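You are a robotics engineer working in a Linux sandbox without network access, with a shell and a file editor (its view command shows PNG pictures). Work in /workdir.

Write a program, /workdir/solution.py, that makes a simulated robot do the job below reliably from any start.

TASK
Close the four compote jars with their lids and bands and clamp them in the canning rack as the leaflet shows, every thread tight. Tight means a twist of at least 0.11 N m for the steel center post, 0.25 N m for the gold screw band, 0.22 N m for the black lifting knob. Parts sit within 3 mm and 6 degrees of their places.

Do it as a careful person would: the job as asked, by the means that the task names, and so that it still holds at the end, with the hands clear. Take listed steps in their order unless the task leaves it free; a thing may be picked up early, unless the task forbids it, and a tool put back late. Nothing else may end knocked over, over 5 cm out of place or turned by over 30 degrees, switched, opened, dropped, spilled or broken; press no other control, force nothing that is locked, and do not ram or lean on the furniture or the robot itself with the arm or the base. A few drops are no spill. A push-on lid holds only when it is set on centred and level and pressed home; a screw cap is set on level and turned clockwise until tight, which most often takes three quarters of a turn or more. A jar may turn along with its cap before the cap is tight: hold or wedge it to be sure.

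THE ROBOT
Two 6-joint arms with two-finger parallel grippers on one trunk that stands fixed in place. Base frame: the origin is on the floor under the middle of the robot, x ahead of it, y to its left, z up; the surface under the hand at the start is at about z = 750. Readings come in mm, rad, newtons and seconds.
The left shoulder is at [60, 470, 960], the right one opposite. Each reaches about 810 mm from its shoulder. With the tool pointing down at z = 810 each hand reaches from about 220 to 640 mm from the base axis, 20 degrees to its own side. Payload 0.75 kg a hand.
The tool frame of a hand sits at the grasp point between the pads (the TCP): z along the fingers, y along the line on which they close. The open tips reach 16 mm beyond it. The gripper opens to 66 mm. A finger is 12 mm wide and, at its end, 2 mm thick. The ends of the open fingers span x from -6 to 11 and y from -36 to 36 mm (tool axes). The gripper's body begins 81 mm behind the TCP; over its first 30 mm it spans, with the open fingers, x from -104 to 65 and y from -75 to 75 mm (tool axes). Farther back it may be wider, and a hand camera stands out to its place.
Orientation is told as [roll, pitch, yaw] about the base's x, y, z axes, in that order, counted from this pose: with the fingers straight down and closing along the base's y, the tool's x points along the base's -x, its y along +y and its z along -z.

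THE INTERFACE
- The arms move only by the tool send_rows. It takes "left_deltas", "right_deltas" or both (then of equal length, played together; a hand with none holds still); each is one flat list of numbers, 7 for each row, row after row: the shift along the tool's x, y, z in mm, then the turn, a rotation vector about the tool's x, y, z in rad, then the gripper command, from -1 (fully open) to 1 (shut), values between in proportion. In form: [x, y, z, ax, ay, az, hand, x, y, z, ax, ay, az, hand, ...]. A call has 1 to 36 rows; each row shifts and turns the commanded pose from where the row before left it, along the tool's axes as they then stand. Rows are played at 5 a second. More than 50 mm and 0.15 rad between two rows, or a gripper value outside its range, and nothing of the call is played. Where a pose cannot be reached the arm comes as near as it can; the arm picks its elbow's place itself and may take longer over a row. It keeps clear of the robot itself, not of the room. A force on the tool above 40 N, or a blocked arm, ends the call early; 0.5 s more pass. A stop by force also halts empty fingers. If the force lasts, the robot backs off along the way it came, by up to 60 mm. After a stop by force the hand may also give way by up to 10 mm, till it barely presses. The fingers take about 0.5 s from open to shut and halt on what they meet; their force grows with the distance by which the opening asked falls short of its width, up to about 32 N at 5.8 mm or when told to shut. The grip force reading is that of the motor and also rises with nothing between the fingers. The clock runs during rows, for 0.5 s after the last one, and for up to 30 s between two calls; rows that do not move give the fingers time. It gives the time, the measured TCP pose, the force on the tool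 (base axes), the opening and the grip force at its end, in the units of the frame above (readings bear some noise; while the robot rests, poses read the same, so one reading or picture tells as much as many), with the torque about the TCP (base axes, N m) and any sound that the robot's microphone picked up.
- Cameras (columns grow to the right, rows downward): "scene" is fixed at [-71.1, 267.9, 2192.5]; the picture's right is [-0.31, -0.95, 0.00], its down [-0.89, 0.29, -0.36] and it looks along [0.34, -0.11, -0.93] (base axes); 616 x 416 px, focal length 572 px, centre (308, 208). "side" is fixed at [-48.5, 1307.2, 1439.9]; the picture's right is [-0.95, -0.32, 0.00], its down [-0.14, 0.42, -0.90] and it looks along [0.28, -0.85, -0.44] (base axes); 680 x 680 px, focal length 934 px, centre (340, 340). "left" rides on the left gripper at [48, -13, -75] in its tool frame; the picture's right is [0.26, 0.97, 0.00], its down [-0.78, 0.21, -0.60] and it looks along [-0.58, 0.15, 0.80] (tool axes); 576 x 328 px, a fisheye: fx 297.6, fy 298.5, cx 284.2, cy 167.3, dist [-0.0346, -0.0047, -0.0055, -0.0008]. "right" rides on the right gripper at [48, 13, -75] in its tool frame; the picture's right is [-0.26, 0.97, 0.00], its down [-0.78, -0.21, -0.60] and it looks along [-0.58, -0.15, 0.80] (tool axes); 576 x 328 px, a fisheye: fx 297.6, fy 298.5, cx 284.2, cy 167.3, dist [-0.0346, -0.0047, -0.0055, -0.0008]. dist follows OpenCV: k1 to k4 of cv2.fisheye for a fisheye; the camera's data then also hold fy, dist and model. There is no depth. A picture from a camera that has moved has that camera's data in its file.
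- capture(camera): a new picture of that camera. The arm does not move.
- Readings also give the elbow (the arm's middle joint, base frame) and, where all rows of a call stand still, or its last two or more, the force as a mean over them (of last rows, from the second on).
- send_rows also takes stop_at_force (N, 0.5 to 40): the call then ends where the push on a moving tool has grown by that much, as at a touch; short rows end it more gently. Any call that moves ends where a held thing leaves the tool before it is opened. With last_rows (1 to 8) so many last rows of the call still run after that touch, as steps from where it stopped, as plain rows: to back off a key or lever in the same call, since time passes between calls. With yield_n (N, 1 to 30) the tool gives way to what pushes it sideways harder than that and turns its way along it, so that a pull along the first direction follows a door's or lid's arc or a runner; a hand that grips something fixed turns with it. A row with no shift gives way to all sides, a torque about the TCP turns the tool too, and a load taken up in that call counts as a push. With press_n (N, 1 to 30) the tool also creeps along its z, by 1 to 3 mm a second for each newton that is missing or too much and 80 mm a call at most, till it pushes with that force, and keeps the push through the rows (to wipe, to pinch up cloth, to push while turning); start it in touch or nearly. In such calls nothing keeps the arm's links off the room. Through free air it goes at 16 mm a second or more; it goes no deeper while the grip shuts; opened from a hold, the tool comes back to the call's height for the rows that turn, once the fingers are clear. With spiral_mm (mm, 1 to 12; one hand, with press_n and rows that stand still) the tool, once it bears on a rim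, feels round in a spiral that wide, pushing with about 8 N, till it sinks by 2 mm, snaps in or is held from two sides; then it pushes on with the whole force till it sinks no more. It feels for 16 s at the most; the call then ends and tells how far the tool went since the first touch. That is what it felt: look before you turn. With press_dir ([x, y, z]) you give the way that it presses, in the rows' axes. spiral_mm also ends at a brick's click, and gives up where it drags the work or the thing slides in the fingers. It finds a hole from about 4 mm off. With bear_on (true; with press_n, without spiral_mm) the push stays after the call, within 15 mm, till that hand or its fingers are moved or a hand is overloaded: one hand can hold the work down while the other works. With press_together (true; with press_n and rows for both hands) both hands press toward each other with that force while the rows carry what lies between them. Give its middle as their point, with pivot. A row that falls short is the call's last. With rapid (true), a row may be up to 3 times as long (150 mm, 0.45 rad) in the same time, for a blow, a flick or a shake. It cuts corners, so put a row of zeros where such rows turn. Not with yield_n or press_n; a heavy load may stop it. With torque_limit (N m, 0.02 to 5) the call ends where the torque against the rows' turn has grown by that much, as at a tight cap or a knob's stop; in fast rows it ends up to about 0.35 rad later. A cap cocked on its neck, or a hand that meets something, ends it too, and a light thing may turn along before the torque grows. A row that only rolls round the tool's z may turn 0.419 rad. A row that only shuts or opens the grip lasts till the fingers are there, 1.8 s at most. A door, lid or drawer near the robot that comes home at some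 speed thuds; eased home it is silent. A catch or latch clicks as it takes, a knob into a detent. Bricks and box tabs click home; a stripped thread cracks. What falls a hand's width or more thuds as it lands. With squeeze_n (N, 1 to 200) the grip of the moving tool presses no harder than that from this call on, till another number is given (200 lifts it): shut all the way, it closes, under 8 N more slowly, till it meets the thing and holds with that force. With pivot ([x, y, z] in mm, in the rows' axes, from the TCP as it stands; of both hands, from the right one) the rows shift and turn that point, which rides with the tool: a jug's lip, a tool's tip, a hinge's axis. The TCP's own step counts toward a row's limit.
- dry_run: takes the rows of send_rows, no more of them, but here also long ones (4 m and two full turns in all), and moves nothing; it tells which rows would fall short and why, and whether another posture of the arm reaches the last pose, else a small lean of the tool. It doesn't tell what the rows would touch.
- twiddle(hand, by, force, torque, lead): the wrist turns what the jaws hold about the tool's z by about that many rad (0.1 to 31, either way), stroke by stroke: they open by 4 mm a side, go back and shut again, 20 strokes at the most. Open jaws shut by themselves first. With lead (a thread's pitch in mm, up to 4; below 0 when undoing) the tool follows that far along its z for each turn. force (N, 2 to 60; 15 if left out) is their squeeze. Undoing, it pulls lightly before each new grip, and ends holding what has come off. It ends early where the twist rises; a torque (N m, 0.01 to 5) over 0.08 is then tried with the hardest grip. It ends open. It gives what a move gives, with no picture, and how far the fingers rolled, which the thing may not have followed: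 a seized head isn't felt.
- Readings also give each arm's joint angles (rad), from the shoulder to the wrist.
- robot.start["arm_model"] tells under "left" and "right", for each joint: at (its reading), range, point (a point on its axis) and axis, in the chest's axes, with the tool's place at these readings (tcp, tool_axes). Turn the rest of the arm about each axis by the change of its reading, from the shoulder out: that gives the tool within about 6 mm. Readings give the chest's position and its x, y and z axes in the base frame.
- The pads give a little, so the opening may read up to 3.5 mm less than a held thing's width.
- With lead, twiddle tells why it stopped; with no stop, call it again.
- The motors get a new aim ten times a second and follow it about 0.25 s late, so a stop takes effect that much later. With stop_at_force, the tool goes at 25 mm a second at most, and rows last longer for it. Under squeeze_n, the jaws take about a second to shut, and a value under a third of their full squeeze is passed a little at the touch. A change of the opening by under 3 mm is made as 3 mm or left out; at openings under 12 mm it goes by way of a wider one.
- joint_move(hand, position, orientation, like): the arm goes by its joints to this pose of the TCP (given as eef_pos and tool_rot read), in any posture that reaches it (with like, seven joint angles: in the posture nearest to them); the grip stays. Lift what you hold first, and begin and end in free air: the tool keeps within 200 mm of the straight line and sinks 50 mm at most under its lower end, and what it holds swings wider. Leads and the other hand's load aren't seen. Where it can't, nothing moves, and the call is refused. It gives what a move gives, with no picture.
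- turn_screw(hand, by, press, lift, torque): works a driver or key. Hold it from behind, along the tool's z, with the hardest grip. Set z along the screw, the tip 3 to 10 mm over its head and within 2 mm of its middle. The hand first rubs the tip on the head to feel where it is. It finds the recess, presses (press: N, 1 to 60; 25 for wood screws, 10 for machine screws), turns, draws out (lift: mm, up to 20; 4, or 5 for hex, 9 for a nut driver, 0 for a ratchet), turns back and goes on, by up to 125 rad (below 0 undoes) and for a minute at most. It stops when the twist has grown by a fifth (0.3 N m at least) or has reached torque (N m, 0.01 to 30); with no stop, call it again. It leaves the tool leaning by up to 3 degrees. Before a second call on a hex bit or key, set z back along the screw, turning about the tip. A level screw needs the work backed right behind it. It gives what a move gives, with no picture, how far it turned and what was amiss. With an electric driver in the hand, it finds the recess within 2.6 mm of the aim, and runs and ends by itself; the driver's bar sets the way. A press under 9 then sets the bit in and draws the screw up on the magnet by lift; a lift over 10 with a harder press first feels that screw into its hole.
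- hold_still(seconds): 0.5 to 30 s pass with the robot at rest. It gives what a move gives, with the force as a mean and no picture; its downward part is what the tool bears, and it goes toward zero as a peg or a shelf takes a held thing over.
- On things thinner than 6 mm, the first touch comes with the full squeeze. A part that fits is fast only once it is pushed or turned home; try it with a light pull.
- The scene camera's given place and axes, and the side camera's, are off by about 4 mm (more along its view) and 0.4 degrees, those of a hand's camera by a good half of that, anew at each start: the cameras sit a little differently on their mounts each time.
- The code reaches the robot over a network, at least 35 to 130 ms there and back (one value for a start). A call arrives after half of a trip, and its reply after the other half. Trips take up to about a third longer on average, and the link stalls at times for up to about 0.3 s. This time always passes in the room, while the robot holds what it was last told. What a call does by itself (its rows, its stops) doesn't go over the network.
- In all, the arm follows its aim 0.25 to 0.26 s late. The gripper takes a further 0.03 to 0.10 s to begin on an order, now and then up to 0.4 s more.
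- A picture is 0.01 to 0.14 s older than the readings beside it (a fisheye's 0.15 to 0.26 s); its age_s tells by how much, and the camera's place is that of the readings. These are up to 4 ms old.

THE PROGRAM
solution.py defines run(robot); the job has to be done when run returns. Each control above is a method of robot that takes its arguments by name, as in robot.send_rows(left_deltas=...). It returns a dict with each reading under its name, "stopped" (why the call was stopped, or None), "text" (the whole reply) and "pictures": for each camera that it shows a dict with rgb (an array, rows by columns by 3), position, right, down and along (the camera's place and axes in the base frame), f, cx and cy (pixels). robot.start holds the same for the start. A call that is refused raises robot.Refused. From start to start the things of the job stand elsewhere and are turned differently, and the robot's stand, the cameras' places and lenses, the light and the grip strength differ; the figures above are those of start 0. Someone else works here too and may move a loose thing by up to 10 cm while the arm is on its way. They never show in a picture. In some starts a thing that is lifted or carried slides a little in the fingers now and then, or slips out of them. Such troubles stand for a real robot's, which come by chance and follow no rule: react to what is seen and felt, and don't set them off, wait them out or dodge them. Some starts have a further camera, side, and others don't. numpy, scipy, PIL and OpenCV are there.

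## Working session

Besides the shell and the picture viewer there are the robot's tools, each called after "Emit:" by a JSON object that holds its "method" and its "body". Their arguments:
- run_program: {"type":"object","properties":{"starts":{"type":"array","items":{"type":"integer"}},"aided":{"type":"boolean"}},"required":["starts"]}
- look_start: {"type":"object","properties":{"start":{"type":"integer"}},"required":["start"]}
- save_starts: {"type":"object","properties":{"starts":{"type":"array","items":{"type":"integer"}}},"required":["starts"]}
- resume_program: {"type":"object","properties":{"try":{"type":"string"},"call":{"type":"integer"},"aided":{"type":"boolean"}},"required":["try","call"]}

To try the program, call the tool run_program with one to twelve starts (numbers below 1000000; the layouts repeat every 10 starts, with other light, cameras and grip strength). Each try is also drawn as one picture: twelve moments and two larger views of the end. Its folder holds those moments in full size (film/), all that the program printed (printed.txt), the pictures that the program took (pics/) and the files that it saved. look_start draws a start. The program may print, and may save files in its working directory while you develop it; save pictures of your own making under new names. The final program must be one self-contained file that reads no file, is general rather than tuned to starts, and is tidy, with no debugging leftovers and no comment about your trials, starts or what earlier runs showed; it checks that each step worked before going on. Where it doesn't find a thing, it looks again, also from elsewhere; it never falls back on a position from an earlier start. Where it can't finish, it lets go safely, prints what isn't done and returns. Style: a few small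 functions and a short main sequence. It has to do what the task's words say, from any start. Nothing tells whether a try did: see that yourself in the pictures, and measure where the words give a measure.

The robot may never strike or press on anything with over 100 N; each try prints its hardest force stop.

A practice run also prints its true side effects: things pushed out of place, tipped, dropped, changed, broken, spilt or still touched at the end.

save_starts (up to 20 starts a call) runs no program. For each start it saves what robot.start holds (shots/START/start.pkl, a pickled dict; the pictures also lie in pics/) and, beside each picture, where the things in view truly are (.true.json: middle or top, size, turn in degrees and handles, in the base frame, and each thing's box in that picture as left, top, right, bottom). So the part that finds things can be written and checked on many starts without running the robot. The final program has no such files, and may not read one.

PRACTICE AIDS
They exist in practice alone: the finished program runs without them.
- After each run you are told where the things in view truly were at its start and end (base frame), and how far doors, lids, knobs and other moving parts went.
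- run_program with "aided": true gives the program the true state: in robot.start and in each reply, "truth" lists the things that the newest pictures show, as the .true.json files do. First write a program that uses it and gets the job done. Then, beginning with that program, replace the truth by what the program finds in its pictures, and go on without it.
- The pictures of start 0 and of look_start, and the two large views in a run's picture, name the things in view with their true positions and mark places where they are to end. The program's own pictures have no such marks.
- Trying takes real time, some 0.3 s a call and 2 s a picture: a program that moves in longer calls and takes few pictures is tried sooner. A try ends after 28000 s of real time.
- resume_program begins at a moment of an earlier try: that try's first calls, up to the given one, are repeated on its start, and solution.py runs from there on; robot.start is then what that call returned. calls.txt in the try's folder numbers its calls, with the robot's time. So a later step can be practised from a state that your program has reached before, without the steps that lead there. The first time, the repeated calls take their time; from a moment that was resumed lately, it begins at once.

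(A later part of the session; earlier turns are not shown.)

Emit:
{"method": "run_program", "body": {"starts": [120,121,122,123,124,125,126,127,128,129]}}

```text
start 120: the program ran to its end; ended at 2100 s after 1254 calls; force stops 0; side effects: none; picture: runs/025_start120/film.png
truly, at the start (base frame, mm): apple compote jar middle [665.0, 163.0, 775.0], turned -96.0 degrees; glass jar lid middle [439.0, -73.0, 769.0], turned 128.0 degrees; blueberry compote jar middle [374.0, 544.0, 793.0], turned -70.0 degrees; glass jar lid middle [260.0, 181.0, 765.0], turned -81.0 degrees; apple compote jar middle [414.0, 300.0, 793.0], turned 28.0 degrees; glass jar lid middle [284.0, -42.0, 769.0], turned 140.0 degrees; blueberry compote jar middle [326.0, 285.0, 793.0], turned 56.0 degrees; glass jar lid middle [284.0, -254.0, 769.0], turned 3.0 degrees; hold-down plate middle [570.0, 380.0, 769.0], turned 67.0 degrees; red collar middle [279.0, 16.0, 768.0], turned 108.0 degrees; steel center post middle [328.0, 70.0, 810.0], turned -90.0 degrees; gold screw band middle [511.0, -141.0, 772.0], turned 88.0 degrees; gold screw band middle [542.0, -250.0, 772.0], turned -64.0 degrees; gold screw band middle [364.0, -15.0, 772.0], turned -99.0 degrees; gold screw band middle [341.0, -180.0, 772.0], turned 64.0 degrees; black lifting knob middle [572.0, -124.0, 774.0], turned 73.0 degrees
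truly, at the end (base frame, mm): apple compote jar middle [458.0, 88.0, 798.0], turned -89.0 degrees; glass jar lid middle [401.0, 138.0, 830.0], turned 164.0 degrees; blueberry compote jar middle [507.0, 145.0, 798.0], turned 121.0 degrees; glass jar lid middle [507.0, 145.0, 830.0], turned -31.0 degrees; apple compote jar middle [451.0, 194.0, 798.0], turned -29.0 degrees; glass jar lid middle [450.0, 194.0, 830.0], turned 171.0 degrees; blueberry compote jar middle [402.0, 137.0, 798.0], turned 61.0 degrees; glass jar lid middle [458.0, 88.0, 830.0], turned 128.0 degrees; hold-down plate middle [454.0, 142.0, 850.0], turned 94.0 degrees; red collar middle [454.0, 142.0, 864.0], turned 167.0 degrees; steel center post middle [454.0, 141.0, 830.0], turned 34.0 degrees; gold screw band middle [402.0, 137.0, 829.0], turned 98.0 degrees; gold screw band middle [458.0, 88.0, 829.0], turned -89.0 degrees; gold screw band middle [507.0, 145.0, 829.0], turned -89.0 degrees; gold screw band middle [451.0, 194.0, 829.0], turned 10.0 degrees; black lifting knob middle [454.0, 141.0, 883.0], turned 82.0 degrees
the jar has moved: trying again
The jars are closed and clamped in the rack.

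start 121: the program ran to its end; ended at 2122 s after 1185 calls; force stops 0; side effects: none; picture: runs/025_start121/film.png
truly, at the start (base frame, mm): apple compote jar middle [282.0, 340.0, 793.0], turned 81.0 degrees; glass jar lid middle [260.0, 118.0, 765.0], turned -123.0 degrees; blueberry compote jar middle [297.0, 263.0, 793.0], turned 95.0 degrees; glass jar lid middle [296.0, -159.0, 769.0], turned -87.0 degrees; apple compote jar middle [291.0, 468.0, 793.0], turned 3.0 degrees; glass jar lid middle [542.0, -189.0, 769.0], turned -26.0 degrees; blueberry compote jar middle [540.0, 270.0, 793.0], turned -104.0 degrees; glass jar lid middle [502.0, -273.0, 769.0], turned 75.0 degrees; hold-down plate middle [521.0, 460.0, 769.0], turned -139.0 degrees; red collar middle [525.0, 12.0, 768.0], turned -18.0 degrees; steel center post middle [328.0, 70.0, 810.0], turned -90.0 degrees; gold screw band middle [421.0, -92.0, 772.0], turned -105.0 degrees; gold screw band middle [283.0, -304.0, 768.0], turned 0.0 degrees; gold screw band middle [418.0, -176.0, 772.0], turned -90.0 degrees; gold screw band middle [363.0, -271.0, 772.0], turned 25.0 degrees; black lifting knob middle [427.0, -6.0, 774.0], turned 0.0 degrees
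truly, at the end (base frame, mm): apple compote jar middle [462.0, 80.0, 798.0], turned 148.0 degrees; glass jar lid middle [513.0, 134.0, 830.0], turned -55.0 degrees; blueberry compote jar middle [514.0, 134.0, 798.0], turned -62.0 degrees; glass jar lid middle [460.0, 187.0, 830.0], turned -59.0 degrees; apple compote jar middle [460.0, 186.0, 798.0], turned -32.0 degrees; glass jar lid middle [408.0, 132.0, 830.0], turned 25.0 degrees; blueberry compote jar middle [408.0, 132.0, 798.0], turned -121.0 degrees; glass jar lid middle [461.0, 80.0, 830.0], turned -146.0 degrees; hold-down plate middle [460.0, 134.0, 850.0], turned -180.0 degrees; red collar middle [525.0, 12.0, 768.0], turned -18.0 degrees; steel center post middle [461.0, 133.0, 830.0], turned 32.0 degrees; gold screw band middle [514.0, 134.0, 829.0], turned -89.0 degrees; gold screw band middle [408.0, 132.0, 829.0], turned 100.0 degrees; gold screw band middle [460.0, 186.0, 829.0], turned -131.0 degrees; gold screw band middle [462.0, 80.0, 829.0], turned -75.0 degrees; black lifting knob middle [427.0, -6.0, 774.0], turned 0.0 degrees
the jar is not where it was seen: trying again
the collar is not where it was seen: trying again
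the collar is not where it was seen: trying again
the collar is not where it was seen: trying again
there is no way to move the collar: trying again
the collar is not where it was seen: trying again
the collar is not where it was seen: trying again
the collar is not where it was seen: trying again
the collar is not where it was seen: trying again
Giving up: a step failed again and again. Not fitted: collar, knob.

start 122: the program ran to its end; ended at 2040 s after 1237 calls; force stops 0; side effects: none; picture: runs/025_start122/film.png
truly, at the start (base frame, mm): apple compote jar middle [470.0, 295.0, 793.0], turned -84.0 degrees; glass jar lid middle [335.0, -253.0, 769.0], turned -20.0 degrees; blueberry compote jar middle [340.0, -62.0, 793.0], turned -115.0 degrees; glass jar lid middle [478.0, -250.0, 769.0], turned 145.0 degrees; apple compote jar middle [357.0, 267.0, 793.0], turned -68.0 degrees; glass jar lid middle [310.0, -366.0, 765.0], turned -1.0 degrees; blueberry compote jar middle [483.0, 42.0, 793.0], turned -164.0 degrees; glass jar lid middle [352.0, -491.0, 769.0], turned -148.0 degrees; hold-down plate middle [646.0, 172.0, 769.0], turned 4.0 degrees; red collar middle [397.0, -266.0, 768.0], turned -168.0 degrees; steel center post middle [378.0, -180.0, 810.0], turned -90.0 degrees; gold screw band middle [564.0, -409.0, 772.0], turned 40.0 degrees; gold screw band middle [564.0, -500.0, 772.0], turned 19.0 degrees; gold screw band middle [419.0, -399.0, 772.0], turned 114.0 degrees; gold screw band middle [468.0, -504.0, 772.0], turned -90.0 degrees; black lifting knob middle [566.0, -328.0, 774.0], turned -148.0 degrees
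truly, at the end (base frame, mm): apple compote jar middle [463.0, -219.0, 798.0], turned -155.0 degrees; glass jar lid middle [467.0, -113.0, 830.0], turned -99.0 degrees; blueberry compote jar middle [517.0, -168.0, 798.0], turned -5.0 degrees; glass jar lid middle [412.0, -164.0, 830.0], turned 98.0 degrees; apple compote jar middle [466.0, -113.0, 798.0], turned -155.0 degrees; glass jar lid middle [463.0, -219.0, 830.0], turned -29.0 degrees; blueberry compote jar middle [411.0, -164.0, 798.0], turned 175.0 degrees; glass jar lid middle [518.0, -168.0, 830.0], turned -153.0 degrees; hold-down plate middle [464.0, -166.0, 850.0], turned -92.0 degrees; red collar middle [464.0, -167.0, 864.0], turned 158.0 degrees; steel center post middle [464.0, -166.0, 830.0], turned 28.0 degrees; gold screw band middle [463.0, -219.0, 829.0], turned 57.0 degrees; gold screw band middle [411.0, -164.0, 829.0], turned -39.0 degrees; gold screw band middle [517.0, -168.0, 829.0], turned 46.0 degrees; gold screw band middle [466.0, -113.0, 829.0], turned -50.0 degrees; black lifting knob middle [464.0, -166.0, 883.0], turned -86.0 degrees
the lid has slipped out: trying again
The jars are closed and clamped in the rack.

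start 123: the program ran to its end; ended at 2088 s after 1219 calls; force stops 0; side effects: none; picture: runs/025_start123/film.png
truly, at the start (base frame, mm): apple compote jar middle [481.0, 287.0, 793.0], turned 119.0 degrees; glass jar lid middle [270.0, 73.0, 769.0], turned 132.0 degrees; blueberry compote jar middle [322.0, 252.0, 793.0], turned 99.0 degrees; glass jar lid middle [381.0, -39.0, 769.0], turned -1.0 degrees; apple compote jar middle [371.0, 517.0, 793.0], turned -88.0 degrees; glass jar lid middle [331.0, -150.0, 769.0], turned 95.0 degrees; blueberry compote jar middle [655.0, 251.0, 781.0], turned 97.0 degrees; glass jar lid middle [342.0, -269.0, 769.0], turned 108.0 degrees; hold-down plate middle [549.0, 453.0, 769.0], turned -57.0 degrees; red collar middle [258.0, 136.0, 762.0], turned 63.0 degrees; steel center post middle [328.0, 70.0, 810.0], turned -90.0 degrees; gold screw band middle [272.0, -4.0, 772.0], turned -96.0 degrees; gold screw band middle [457.0, -48.0, 772.0], turned -122.0 degrees; gold screw band middle [417.0, -134.0, 772.0], turned 107.0 degrees; gold screw band middle [519.0, -271.0, 772.0], turned 15.0 degrees; black lifting knob middle [582.0, -154.0, 774.0], turned -62.0 degrees
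truly, at the end (base frame, mm): apple compote jar middle [463.0, 80.0, 798.0], turned -151.0 degrees; glass jar lid middle [514.0, 136.0, 830.0], turned -174.0 degrees; blueberry compote jar middle [514.0, 135.0, 798.0], turned -1.0 degrees; glass jar lid middle [459.0, 186.0, 830.0], turned 30.0 degrees; apple compote jar middle [459.0, 186.0, 798.0], turned -150.0 degrees; glass jar lid middle [409.0, 131.0, 830.0], turned 122.0 degrees; blueberry compote jar middle [408.0, 131.0, 798.0], turned 123.0 degrees; glass jar lid middle [463.0, 81.0, 830.0], turned -176.0 degrees; hold-down plate middle [462.0, 132.0, 850.0], turned -88.0 degrees; red collar middle [461.0, 133.0, 864.0], turned 148.0 degrees; steel center post middle [461.0, 133.0, 830.0], turned 33.0 degrees; gold screw band middle [514.0, 135.0, 829.0], turned -71.0 degrees; gold screw band middle [459.0, 186.0, 829.0], turned 144.0 degrees; gold screw band middle [408.0, 131.0, 831.0], turned -76.0 degrees; gold screw band middle [463.0, 80.0, 829.0], turned -65.0 degrees; black lifting knob middle [461.0, 133.0, 883.0], turned -72.0 degrees
The jars are closed and clamped in the rack.

start 124: the program ran to its end; ended at 2292 s after 1355 calls; force stops 0; side effects: none; picture: runs/025_start124/film.png
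truly, at the start (base frame, mm): apple compote jar middle [488.0, 130.0, 793.0], turned -80.0 degrees; glass jar lid middle [307.0, -27.0, 764.0], turned 20.0 degrees; blueberry compote jar middle [428.0, 214.0, 793.0], turned -157.0 degrees; glass jar lid middle [461.0, -179.0, 769.0], turned 103.0 degrees; apple compote jar middle [333.0, 369.0, 793.0], turned -119.0 degrees; glass jar lid middle [347.0, -405.0, 769.0], turned 11.0 degrees; blueberry compote jar middle [377.0, 107.0, 793.0], turned -130.0 degrees; glass jar lid middle [309.0, -195.0, 765.0], turned 171.0 degrees; hold-down plate middle [549.0, 342.0, 769.0], turned 90.0 degrees; red collar middle [308.0, -105.0, 762.0], turned -155.0 degrees; steel center post middle [378.0, -80.0, 810.0], turned -90.0 degrees; gold screw band middle [547.0, -388.0, 772.0], turned 146.0 degrees; gold screw band middle [452.0, -274.0, 772.0], turned 17.0 degrees; gold screw band middle [455.0, -354.0, 772.0], turned 1.0 degrees; gold screw band middle [544.0, -257.0, 772.0], turned 161.0 degrees; black lifting knob middle [611.0, -285.0, 774.0], turned 5.0 degrees
truly, at the end (base frame, mm): apple compote jar middle [464.0, -97.0, 798.0], turned 149.0 degrees; glass jar lid middle [412.0, -152.0, 830.0], turned -42.0 degrees; blueberry compote jar middle [412.0, -152.0, 798.0], turned 179.0 degrees; glass jar lid middle [464.0, -98.0, 830.0], turned 43.0 degrees; apple compote jar middle [467.0, -203.0, 798.0], turned 149.0 degrees; glass jar lid middle [518.0, -149.0, 830.0], turned -10.0 degrees; blueberry compote jar middle [518.0, -149.0, 798.0], turned -61.0 degrees; glass jar lid middle [466.0, -204.0, 830.0], turned 151.0 degrees; hold-down plate middle [465.0, -151.0, 850.0], turned -88.0 degrees; red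 collar middle [464.0, -151.0, 864.0], turned -24.0 degrees; steel center post middle [465.0, -150.0, 830.0], turned 31.0 degrees; gold screw band middle [412.0, -152.0, 829.0], turned 99.0 degrees; gold screw band middle [464.0, -97.0, 829.0], turned 10.0 degrees; gold screw band middle [518.0, -149.0, 829.0], turned -65.0 degrees; gold screw band middle [467.0, -203.0, 829.0], turned -149.0 degrees; black lifting knob middle [465.0, -150.0, 883.0], turned 76.0 degrees
the lid has slid in the fingers: trying again
the lid has slid in the fingers: trying again
The jars are closed and clamped in the rack.

start 125: the program ran to its end; ended at 2139 s after 1291 calls; force stops 0; side effects: none; picture: runs/025_start125/film.png
truly, at the start (base frame, mm): apple compote jar middle [597.0, 298.0, 793.0], turned -20.0 degrees; glass jar lid middle [259.0, 57.0, 765.0], turned 26.0 degrees; blueberry compote jar middle [428.0, 298.0, 793.0], turned 114.0 degrees; glass jar lid middle [260.0, 171.0, 765.0], turned -155.0 degrees; apple compote jar middle [326.0, 523.0, 793.0], turned 25.0 degrees; glass jar lid middle [545.0, -179.0, 769.0], turned 19.0 degrees; blueberry compote jar middle [294.0, 342.0, 793.0], turned 89.0 degrees; glass jar lid middle [323.0, -297.0, 765.0], turned 79.0 degrees; hold-down plate middle [499.0, 448.0, 769.0], turned -99.0 degrees; red collar middle [370.0, -38.0, 768.0], turned -124.0 degrees; steel center post middle [328.0, 70.0, 810.0], turned -90.0 degrees; gold screw band middle [456.0, 0.0, 772.0], turned -102.0 degrees; gold screw band middle [260.0, -100.0, 770.0], turned -1.0 degrees; gold screw band middle [514.0, -265.0, 772.0], turned 159.0 degrees; gold screw band middle [451.0, -157.0, 772.0], turned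 -171.0 degrees; black lifting knob middle [272.0, -32.0, 774.0], turned -137.0 degrees
truly, at the end (base frame, mm): apple compote jar middle [461.0, 82.0, 798.0], turned 25.0 degrees; glass jar lid middle [465.0, 189.0, 830.0], turned 22.0 degrees; blueberry compote jar middle [410.0, 137.0, 798.0], turned 175.0 degrees; glass jar lid middle [516.0, 133.0, 830.0], turned -75.0 degrees; apple compote jar middle [465.0, 188.0, 798.0], turned -35.0 degrees; glass jar lid middle [411.0, 137.0, 830.0], turned 95.0 degrees; blueberry compote jar middle [516.0, 133.0, 798.0], turned -65.0 degrees; glass jar lid middle [461.0, 83.0, 830.0], turned -156.0 degrees; hold-down plate middle [463.0, 136.0, 850.0], turned -91.0 degrees; red collar middle [464.0, 136.0, 864.0], turned -72.0 degrees; steel center post middle [463.0, 135.0, 830.0], turned 28.0 degrees; gold screw band middle [465.0, 188.0, 829.0], turned 172.0 degrees; gold screw band middle [516.0, 133.0, 829.0], turned -19.0 degrees; gold screw band middle [461.0, 82.0, 829.0], turned 147.0 degrees; gold screw band middle [410.0, 137.0, 829.0], turned -169.0 degrees; black lifting knob middle [463.0, 135.0, 883.0], turned -116.0 degrees
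the jar has moved: trying again
it found no way there; nothing moved: trying again
The jars are closed and clamped in the rack.

start 126: the program ran to its end; ended at 2406 s after 1382 calls; force stops 0; side effects: none; picture: runs/025_start126/film.png
truly, at the start (base frame, mm): apple compote jar middle [329.0, 104.0, 793.0], turned 117.0 degrees; glass jar lid middle [358.0, -362.0, 769.0], turned 23.0 degrees; blueberry compote jar middle [352.0, 316.0, 793.0], turned -66.0 degrees; glass jar lid middle [432.0, -189.0, 769.0], turned 165.0 degrees; apple compote jar middle [331.0, 416.0, 793.0], turned 149.0 degrees; glass jar lid middle [321.0, -189.0, 769.0], turned -91.0 degrees; blueberry compote jar middle [365.0, 231.0, 793.0], turned -164.0 degrees; glass jar lid middle [609.0, -308.0, 769.0], turned -102.0 degrees; hold-down plate middle [545.0, 254.0, 769.0], turned 113.0 degrees; red collar middle [359.0, -299.0, 768.0], turned -112.0 degrees; steel center post middle [378.0, -30.0, 810.0], turned -90.0 degrees; gold screw band middle [623.0, -98.0, 772.0], turned -96.0 degrees; gold screw band middle [564.0, -375.0, 772.0], turned 90.0 degrees; gold screw band middle [480.0, -405.0, 768.0], turned 104.0 degrees; gold screw band middle [559.0, -212.0, 772.0], turned -100.0 degrees; black lifting knob middle [536.0, -298.0, 774.0], turned 31.0 degrees
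truly, at the end (base frame, mm): apple compote jar middle [423.0, 67.0, 798.0], turned -97.0 degrees; glass jar lid middle [373.0, 124.0, 830.0], turned 46.0 degrees; blueberry compote jar middle [479.0, 117.0, 798.0], turned 174.0 degrees; glass jar lid middle [430.0, 172.0, 830.0], turned -105.0 degrees; apple compote jar middle [430.0, 173.0, 798.0], turned 83.0 degrees; glass jar lid middle [479.0, 117.0, 830.0], turned -59.0 degrees; blueberry compote jar middle [374.0, 124.0, 798.0], turned -127.0 degrees; glass jar lid middle [423.0, 68.0, 830.0], turned 102.0 degrees; hold-down plate middle [426.0, 121.0, 850.0], turned 176.0 degrees; red collar middle [426.0, 121.0, 864.0], turned -161.0 degrees; steel center post middle [427.0, 120.0, 830.0], turned 176.0 degrees; gold screw band middle [479.0, 117.0, 829.0], turned -52.0 degrees; gold screw band middle [423.0, 67.0, 829.0], turned -69.0 degrees; gold screw band middle [374.0, 124.0, 829.0], turned -72.0 degrees; gold screw band middle [430.0, 173.0, 829.0], turned 106.0 degrees; black lifting knob middle [427.0, 120.0, 883.0], turned 22.0 degrees
the jar is not where it was seen: trying again
The jars are closed and clamped in the rack.

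start 127: the program ran to its end; ended at 2078 s after 1256 calls; force stops 0; side effects: none; picture: runs/025_start127/film.png
truly, at the start (base frame, mm): apple compote jar middle [319.0, -196.0, 793.0], turned -178.0 degrees; glass jar lid middle [440.0, 12.0, 769.0], turned 124.0 degrees; blueberry compote jar middle [410.0, 129.0, 793.0], turned -113.0 degrees; glass jar lid middle [360.0, -94.0, 769.0], turned 159.0 degrees; apple compote jar middle [320.0, 143.0, 793.0], turned -37.0 degrees; glass jar lid middle [536.0, -492.0, 769.0], turned 4.0 degrees; blueberry compote jar middle [492.0, 220.0, 793.0], turned -157.0 degrees; glass jar lid middle [350.0, -505.0, 769.0], turned 108.0 degrees; hold-down plate middle [651.0, 171.0, 769.0], turned -54.0 degrees; red collar middle [525.0, -347.0, 768.0], turned 13.0 degrees; steel center post middle [378.0, -180.0, 810.0], turned -90.0 degrees; gold screw band middle [508.0, -279.0, 772.0], turned 163.0 degrees; gold screw band middle [313.0, -312.0, 771.0], turned -89.0 degrees; gold screw band middle [592.0, -428.0, 772.0], turned -88.0 degrees; gold screw band middle [466.0, -458.0, 772.0], turned -176.0 degrees; black lifting knob middle [580.0, -331.0, 774.0], turned 60.0 degrees
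truly, at the end (base frame, mm): apple compote jar middle [474.0, -118.0, 798.0], turned 90.0 degrees; glass jar lid middle [479.0, -224.0, 830.0], turned 35.0 degrees; blueberry compote jar middle [529.0, -169.0, 798.0], turned -60.0 degrees; glass jar lid middle [423.0, -173.0, 830.0], turned 107.0 degrees; apple compote jar middle [478.0, -224.0, 798.0], turned -30.0 degrees; glass jar lid middle [474.0, -119.0, 830.0], turned -28.0 degrees; blueberry compote jar middle [423.0, -173.0, 798.0], turned 180.0 degrees; glass jar lid middle [529.0, -169.0, 830.0], turned 116.0 degrees; hold-down plate middle [477.0, -171.0, 850.0], turned -178.0 degrees; red collar middle [475.0, -171.0, 864.0], turned -5.0 degrees; steel center post middle [476.0, -171.0, 830.0], turned 31.0 degrees; gold screw band middle [423.0, -173.0, 829.0], turned 99.0 degrees; gold screw band middle [529.0, -169.0, 829.0], turned -155.0 degrees; gold screw band middle [478.0, -224.0, 829.0], turned -52.0 degrees; gold screw band middle [474.0, -118.0, 829.0], turned -135.0 degrees; black lifting knob middle [476.0, -171.0, 883.0], turned 134.0 degrees
the jar is not where it was seen: trying again
The jars are closed and clamped in the rack.

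start 128: the program ran to its end; ended at 2185 s after 1246 calls; force stops 0; side effects: none; picture: runs/025_start128/film.png
truly, at the start (base frame, mm): apple compote jar middle [653.0, 405.0, 793.0], turned -156.0 degrees; glass jar lid middle [312.0, -198.0, 766.0], turned -98.0 degrees; blueberry compote jar middle [526.0, 528.0, 793.0], turned -6.0 degrees; glass jar lid middle [595.0, -86.0, 769.0], turned -179.0 degrees; apple compote jar middle [347.0, 202.0, 793.0], turned 36.0 degrees; glass jar lid middle [626.0, 35.0, 769.0], turned -156.0 degrees; blueberry compote jar middle [367.0, 391.0, 793.0], turned -142.0 degrees; glass jar lid middle [325.0, -107.0, 769.0], turned -164.0 degrees; hold-down plate middle [381.0, 598.0, 769.0], turned 87.0 degrees; red collar middle [466.0, 332.0, 768.0], turned -144.0 degrees; steel center post middle [378.0, 120.0, 810.0], turned -90.0 degrees; gold screw band middle [470.0, 10.0, 772.0], turned 9.0 degrees; gold screw band middle [338.0, 50.0, 772.0], turned 96.0 degrees; gold screw band middle [414.0, -138.0, 772.0], turned 82.0 degrees; gold screw band middle [516.0, -200.0, 772.0], turned 104.0 degrees; black lifting knob middle [588.0, -178.0, 774.0], turned -61.0 degrees
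truly, at the end (base frame, mm): apple compote jar middle [491.0, 140.0, 798.0], turned -33.0 degrees; glass jar lid middle [438.0, 193.0, 830.0], turned -88.0 degrees; blueberry compote jar middle [438.0, 193.0, 798.0], turned -3.0 degrees; glass jar lid middle [491.0, 140.0, 830.0], turned -93.0 degrees; apple compote jar middle [491.0, 246.0, 798.0], turned 27.0 degrees; glass jar lid middle [490.0, 246.0, 830.0], turned -55.0 degrees; blueberry compote jar middle [544.0, 193.0, 798.0], turned 57.0 degrees; glass jar lid middle [545.0, 193.0, 830.0], turned -33.0 degrees; hold-down plate middle [490.0, 194.0, 850.0], turned 89.0 degrees; red collar middle [490.0, 194.0, 864.0], turned -132.0 degrees; steel center post middle [491.0, 193.0, 830.0], turned 31.0 degrees; gold screw band middle [491.0, 246.0, 829.0], turned -90.0 degrees; gold screw band middle [544.0, 193.0, 829.0], turned 105.0 degrees; gold screw band middle [438.0, 193.0, 829.0], turned 120.0 degrees; gold screw band middle [491.0, 140.0, 829.0], turned 20.0 degrees; black lifting knob middle [491.0, 193.0, 883.0], turned 30.0 degrees
the lid is not where it was seen: trying again
the lid has moved: trying again
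The jars are closed and clamped in the rack.

start 129: the program ran to its end; ended at 2205 s after 1339 calls; force stops 0; side effects: none; picture: runs/025_start129/film.png
truly, at the start (base frame, mm): apple compote jar middle [464.0, 112.0, 793.0], turned -64.0 degrees; glass jar lid middle [310.0, -344.0, 765.0], turned 51.0 degrees; blueberry compote jar middle [350.0, 240.0, 793.0], turned -84.0 degrees; glass jar lid middle [309.0, -52.0, 764.0], turned 122.0 degrees; apple compote jar middle [595.0, 117.0, 793.0], turned 44.0 degrees; glass jar lid middle [623.0, -330.0, 769.0], turned -36.0 degrees; blueberry compote jar middle [369.0, 334.0, 793.0], turned 113.0 degrees; glass jar lid middle [346.0, -226.0, 769.0], turned 91.0 degrees; hold-down plate middle [593.0, 344.0, 769.0], turned 139.0 degrees; red collar middle [568.0, -144.0, 768.0], turned 114.0 degrees; steel center post middle [378.0, -80.0, 810.0], turned -90.0 degrees; gold screw band middle [468.0, -170.0, 772.0], turned -90.0 degrees; gold screw band middle [427.0, -280.0, 772.0], turned -124.0 degrees; gold screw band middle [574.0, -232.0, 772.0], turned -161.0 degrees; gold screw band middle [324.0, -448.0, 767.0], turned 93.0 degrees; black lifting knob middle [540.0, -453.0, 763.0], turned -95.0 degrees
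truly, at the end (base frame, mm): apple compote jar middle [457.0, -112.0, 798.0], turned 152.0 degrees; glass jar lid middle [514.0, -162.0, 830.0], turned 48.0 degrees; blueberry compote jar middle [514.0, -161.0, 798.0], turned 1.0 degrees; glass jar lid middle [408.0, -170.0, 830.0], turned -125.0 degrees; apple compote jar middle [465.0, -218.0, 798.0], turned -29.0 degrees; glass jar lid middle [465.0, -218.0, 830.0], turned -85.0 degrees; blueberry compote jar middle [409.0, -169.0, 798.0], turned 121.0 degrees; glass jar lid middle [457.0, -112.0, 830.0], turned 18.0 degrees; hold-down plate middle [461.0, -166.0, 850.0], turned 4.0 degrees; red collar middle [461.0, -166.0, 864.0], turned 75.0 degrees; steel center post middle [461.0, -165.0, 830.0], turned 34.0 degrees; gold screw band middle [409.0, -169.0, 829.0], turned -173.0 degrees; gold screw band middle [457.0, -112.0, 829.0], turned -114.0 degrees; gold screw band middle [465.0, -218.0, 829.0], turned -116.0 degrees; gold screw band middle [514.0, -161.0, 829.0], turned -10.0 degrees; black lifting knob middle [461.0, -165.0, 883.0], turned 33.0 degrees
the knob has slid in the fingers: trying again
The jars are closed and clamped in the rack.
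```

```bash
cd /workdir; ls runs/025_start121 runs/025_start121/film; ls runs/025_start121/pics | tail -120 | tr '\n' ' '; cat runs/025_start123/printed.txt; head -c 1500 runs/025_start123/calls.txt; cat tmp/mp.py
```

```text
runs/025_start121:
calls.txt
film
film.png
pics
printed.txt
solution.py

runs/025_start121/film:
00_0s.png
01_89s.png
02_185s.png
03_332s.png
04_564s.png
05_757s.png
06_1073s.png
07_1400s.png
08_1688s.png
09_1838s.png
10_1976s.png
11_2122s.png
521_left.json 521_left.png 524_left.json 524_left.png 536_left.json 536_left.png 538_scene.json 538_scene.png 542_right.json 542_right.png 545_right.json 545_right.png 548_right.json 548_right.png 557_right.json 557_right.png 570_left.json 570_left.png 573_left.json 573_left.png 584_left.json 584_left.png 590_left.json 590_left.png 603_left.json 603_left.png 605_scene.json 605_scene.png 609_right.json 609_right.png 612_right.json 612_right.png 620_right.json 620_right.png 632_left.json 632_left.png 636_left.json 636_left.png 652_left.json 652_left.png 656_left.json 656_left.png 668_left.json 668_left.png 678_left.json 678_left.png 701_left.json 701_left.png 713_left.json 713_left.png 737_left.json 737_left.png 739_scene.json 739_scene.png 743_right.json 743_right.png 746_right.json 746_right.png 760_right.json 760_right.png 772_left.json 772_left.png 776_left.json 776_left.png 784_left.json 784_left.png 787_left.json 787_left.png 806_left.json 806_left.png 820_left.json 820_left.png 830_left.json 830_left.png 838_left.json 838_left.png 852_left.json 852_left.png 854_scene.json 854_scene.png 858_right.json 858_right.png 861_right.json 861_right.png 864_right.json 864_right.png 871_right.json 871_right.png 883_left.json 883_left.png 886_left.json 886_left.png 894_left.json 894_left.png 898_left.json 898_left.png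 910_left.json 910_left.png 921_left.json 921_left.png 931_left.json 931_left.png 940_left.json 940_left.png 954_left.json 954_left.png 956_scene.json 956_scene.png 960_right.json 960_right.png 963_right.json 963_right.png 966_right.json 966_right.png 974_right.json 974_right.png 986_left.json 986_left.png 989_left.json 989_left.png The jars are closed and clamped in the rack.
1 0.9 s joint_move
2 6.0 s send_rows
3 6.9 s joint_move
4 14.2 s send_rows
5 14.3 s capture
6 16.0 s joint_move
7 22.6 s send_rows
8 23.8 s hold_still
9 23.9 s capture
10 29.1 s send_rows
11 30.2 s hold_still
12 30.4 s capture
13 34.1 s send_rows
14 35.2 s hold_still
15 35.4 s capture
16 39.1 s send_rows
17 40.3 s hold_still
18 40.4 s capture
19 48.5 s send_rows
20 51.8 s send_rows
21 52.7 s joint_move
22 60.5 s send_rows
23 62.6 s send_rows
24 63.7 s hold_still
25 63.9 s capture
26 69.5 s send_rows
27 70.7 s hold_still
28 70.8 s capture
29 74.7 s send_rows
30 75.9 s hold_still
31 76.0 s capture
32 79.8 s send_rows
33 80.9 s hold_still
34 81.1 s capture
35 89.2 s send_rows
36 91.3 s send_rows
37 91.7 s capture
38 92.9 s capture
39 94.0 s capture
40 96.0 s joint_move
41 103.2 s send_rows
42 104.4 s hold_still
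43 104.5 s capture
44 106.9 s send_rows
45 108.0 s hold_still
46 108.2 s capture
47 109.4 s send_rows
48 110.4 s send_rows
49 112.5 s send_rows
50 114.0 s send_rows
51 115.0 s send_rows
52 116.5 s send_rows
53 117.9 s send_rows
54 119.4 s send_rows
55 120.5 s send_rows
56 121.9 s send_rows
57 123.4 s send_rows
58 129.3 s send_rows
59 130.5 s hold_still
60 130.6 s capture
61 131.9 s send_rows
62 133.1 s hold_still
63 133.2 s capture
64 134.3 s send_rows
65 135.8 s send_rows
66 137.3 s send_rows
67 138.5 s send_rows
68 139.6 s send_rows
69 140.6 s send_rows
70 149.0 s send_rows
71 152.2 s send_rows
72 153.4 s hold_still
73 153.6 s capture
74 155.1 s send_rows
75 156.0 s senimport sys,cv2,numpy as np,glob
run,cols,scale=sys.argv[1],int(sys.argv[2]),float(sys.argv[3]);ims=[]
for n in sys.argv[4:]:
    f=glob.glob(f'/workdir/runs/{run}/pics/{int(n):03d}_*.png')[0];im=cv2.resize(cv2.imread(f),(int(576*scale),int(328*scale)),interpolation=cv2.INTER_AREA)
    cv2.putText(im,n,(4,16),0,0.55,(0,255,255),2);ims.append(im)
while len(ims)%cols: ims.append(0*ims[0])
cv2.imwrite('/workdir/tmp/a.png',np.vstack([np.hstack(ims[i:i+cols]) for i in range(0,len(ims),cols)]))
```

View /workdir/runs/025_start121/film.png

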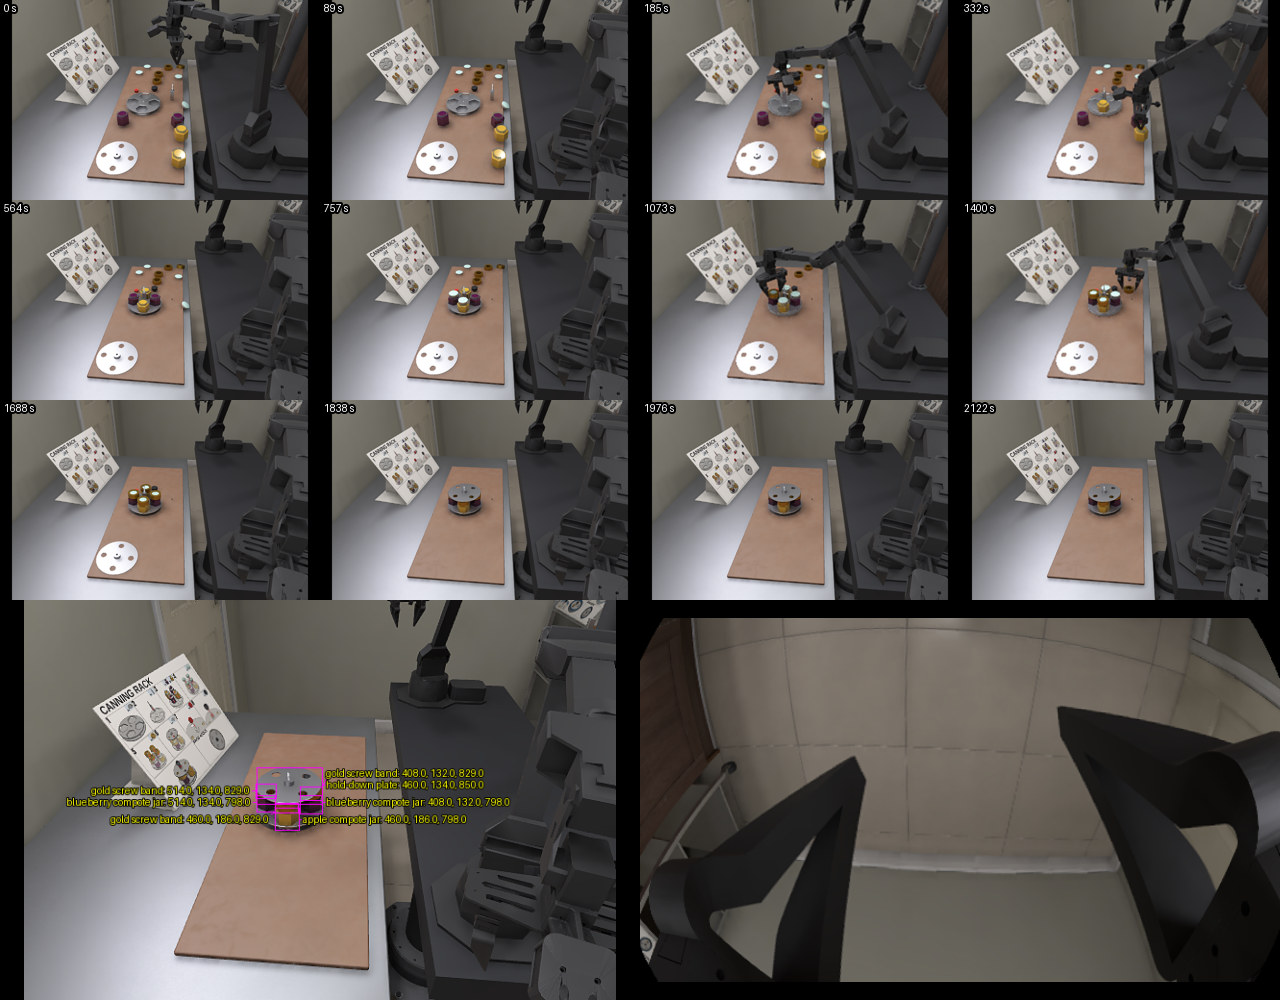

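View /workdir/runs/025_start123/film.png

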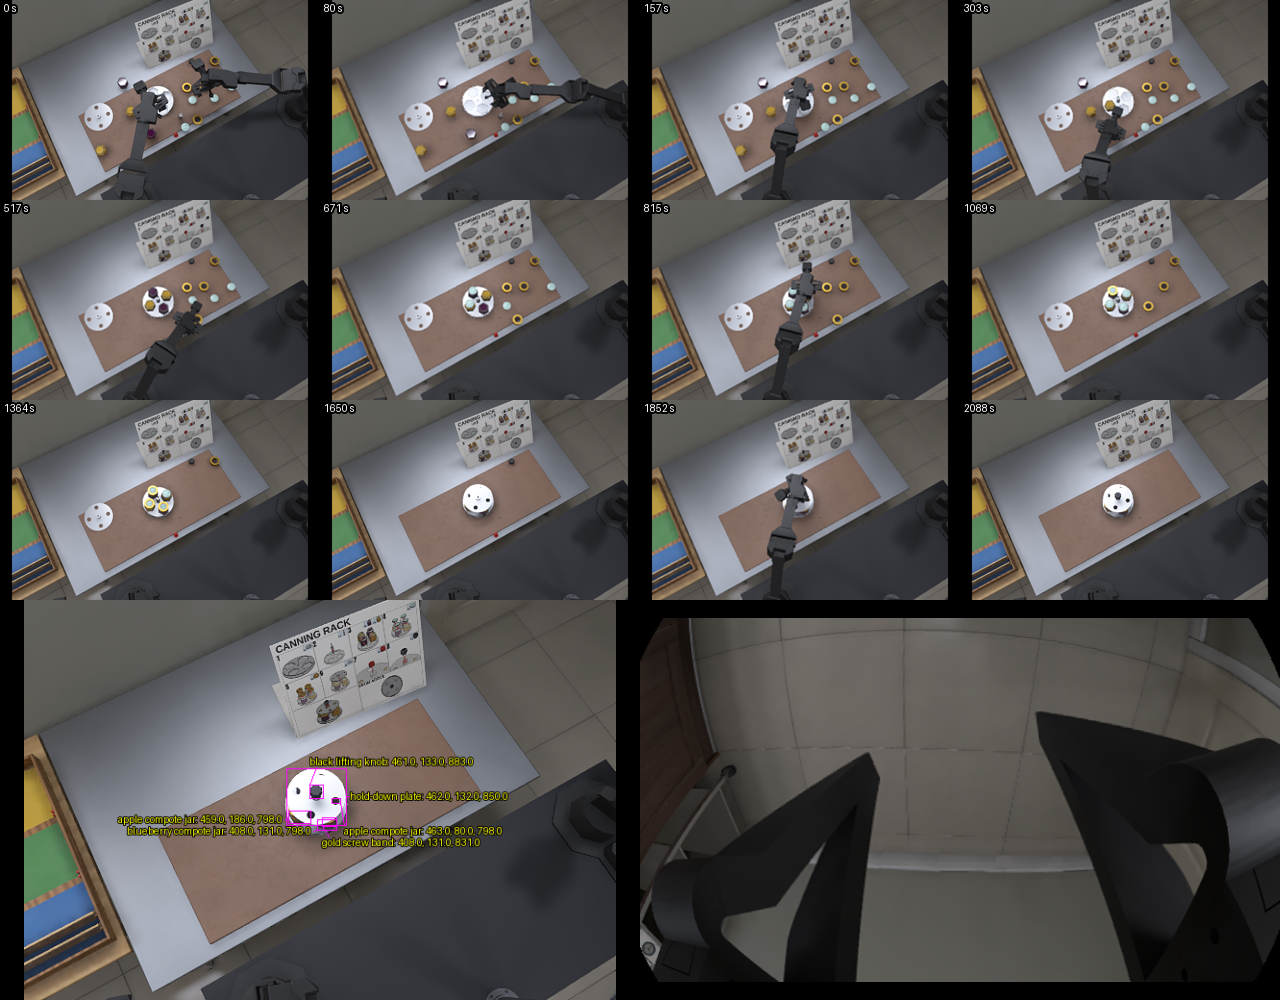

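```bash
cd /workdir; ls runs/025_start121/pics | grep png | sort -n | tail -62 | tr '\n' ' '; echo; ls runs/025_start123/pics | grep png | sort -n | sed 's/.png//' | tr '\n' ' '
```

```text
883_left.png 886_left.png 894_left.png 898_left.png 910_left.png 921_left.png 931_left.png 940_left.png 954_left.png 956_scene.png 960_right.png 963_right.png 966_right.png 974_right.png 986_left.png 989_left.png 1009_left.png 1016_left.png 1029_left.png 1039_left.png 1048_left.png 1056_left.png 1072_left.png 1075_left.png 1077_scene.png 1081_left.png 1084_left.png 1091_left.png 1094_left.png 1108_left.png 1110_scene.png 1114_left.png 1117_left.png 1121_left.png 1127_scene.png 1131_left.png 1134_left.png 1137_left.png 1143_scene.png 1147_right.png 1150_right.png 1153_right.png 1158_scene.png 1162_left.png 1165_left.png 1169_left.png 1175_scene.png 1179_left.png 1182_left.png 1186_left.png 1192_scene.png 1196_left.png 1199_left.png 1202_left.png 1208_scene.png 1212_left.png 1215_left.png 1219_left.png 1225_scene.png 1229_left.png 1232_left.png 1235_left.png 
000_left 000_right 000_scene 000_side 007_scene 012_left 016_left 020_left 024_left 033_right 037_right 041_right 045_right 049_scene 050_scene 051_scene 056_left 059_left 077_left 080_left 092_left 099_left 116_left 127_left 144_left 147_scene 151_left 154_left 162_left 165_left 175_left 177_scene 181_left 184_left 193_left 198_left 212_left 216_scene 220_left 223_left 235_left 240_left 254_left 258_scene 262_left 265_left 269_left 277_left 286_left 289_left 297_left 300_left 312_left 314_scene 318_left 321_left 324_left 332_left 335_left 351_left 353_scene 358_left 361_left 373_left 381_left 384_left 392_left 395_left 405_left 407_scene 411_right 414_right 422_right 435_left 438_left 456_left 459_left 467_left 469_scene 473_right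 476_right 479_right 488_right 501_left 504_left 512_left 518_left 531_left 534_scene 539_left 542_left 545_left 553_left 559_left 583_left 594_left 607_left 623_left 640_left 642_scene 646_right 649_right 666_right 679_left 682_left 693_left 696_left 719_left 728_left 740_left 753_left 767_left 769_scene 773_right 776_right 785_right 797_left 800_left 814_left 817_left 830_left 840_left 856_left 858_scene 862_right 865_right 868_right 877_right 889_left 892_left 909_left 913_left 928_left 938_left 952_left 965_left 983_left 986_left 988_scene 992_left 995_left 998_left 1006_left 1010_left 1034_left 1036_scene 1040_left 1043_left 1046_left 1054_left 1062_left 1065_left 1073_left 1076_left 1097_left 1099_scene 1103_right 1106_right 1115_right 1127_left 1130_left 1137_left 1141_left 1160_left 1166_left 1176_left 1191_left 1204_left 1216_left 1228_left 1237_left 1249_left 1275_left 
```

```bash
cd /workdir; python3 tmp/mp.py 025_start121 3 0.8 1110 1114 1117 1121 1131 1134 1147 1150 1153 1162 1165 1169; cp tmp/a.png tmp/b.png; python3 - <<'E'
import cv2
a=cv2.imread('/workdir/runs/025_start121/pics/1110_scene.png');b=cv2.imread('/workdir/runs/025_start121/pics/1077_scene.png')
import numpy as np
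cv2.imwrite('/workdir/tmp/c.png',np.hstack([cv2.resize(x[110:300,220:420],None,fx=3,fy=3,interpolation=cv2.INTER_CUBIC) for x in (b,a)]))
E
```

```text
(no output)
```

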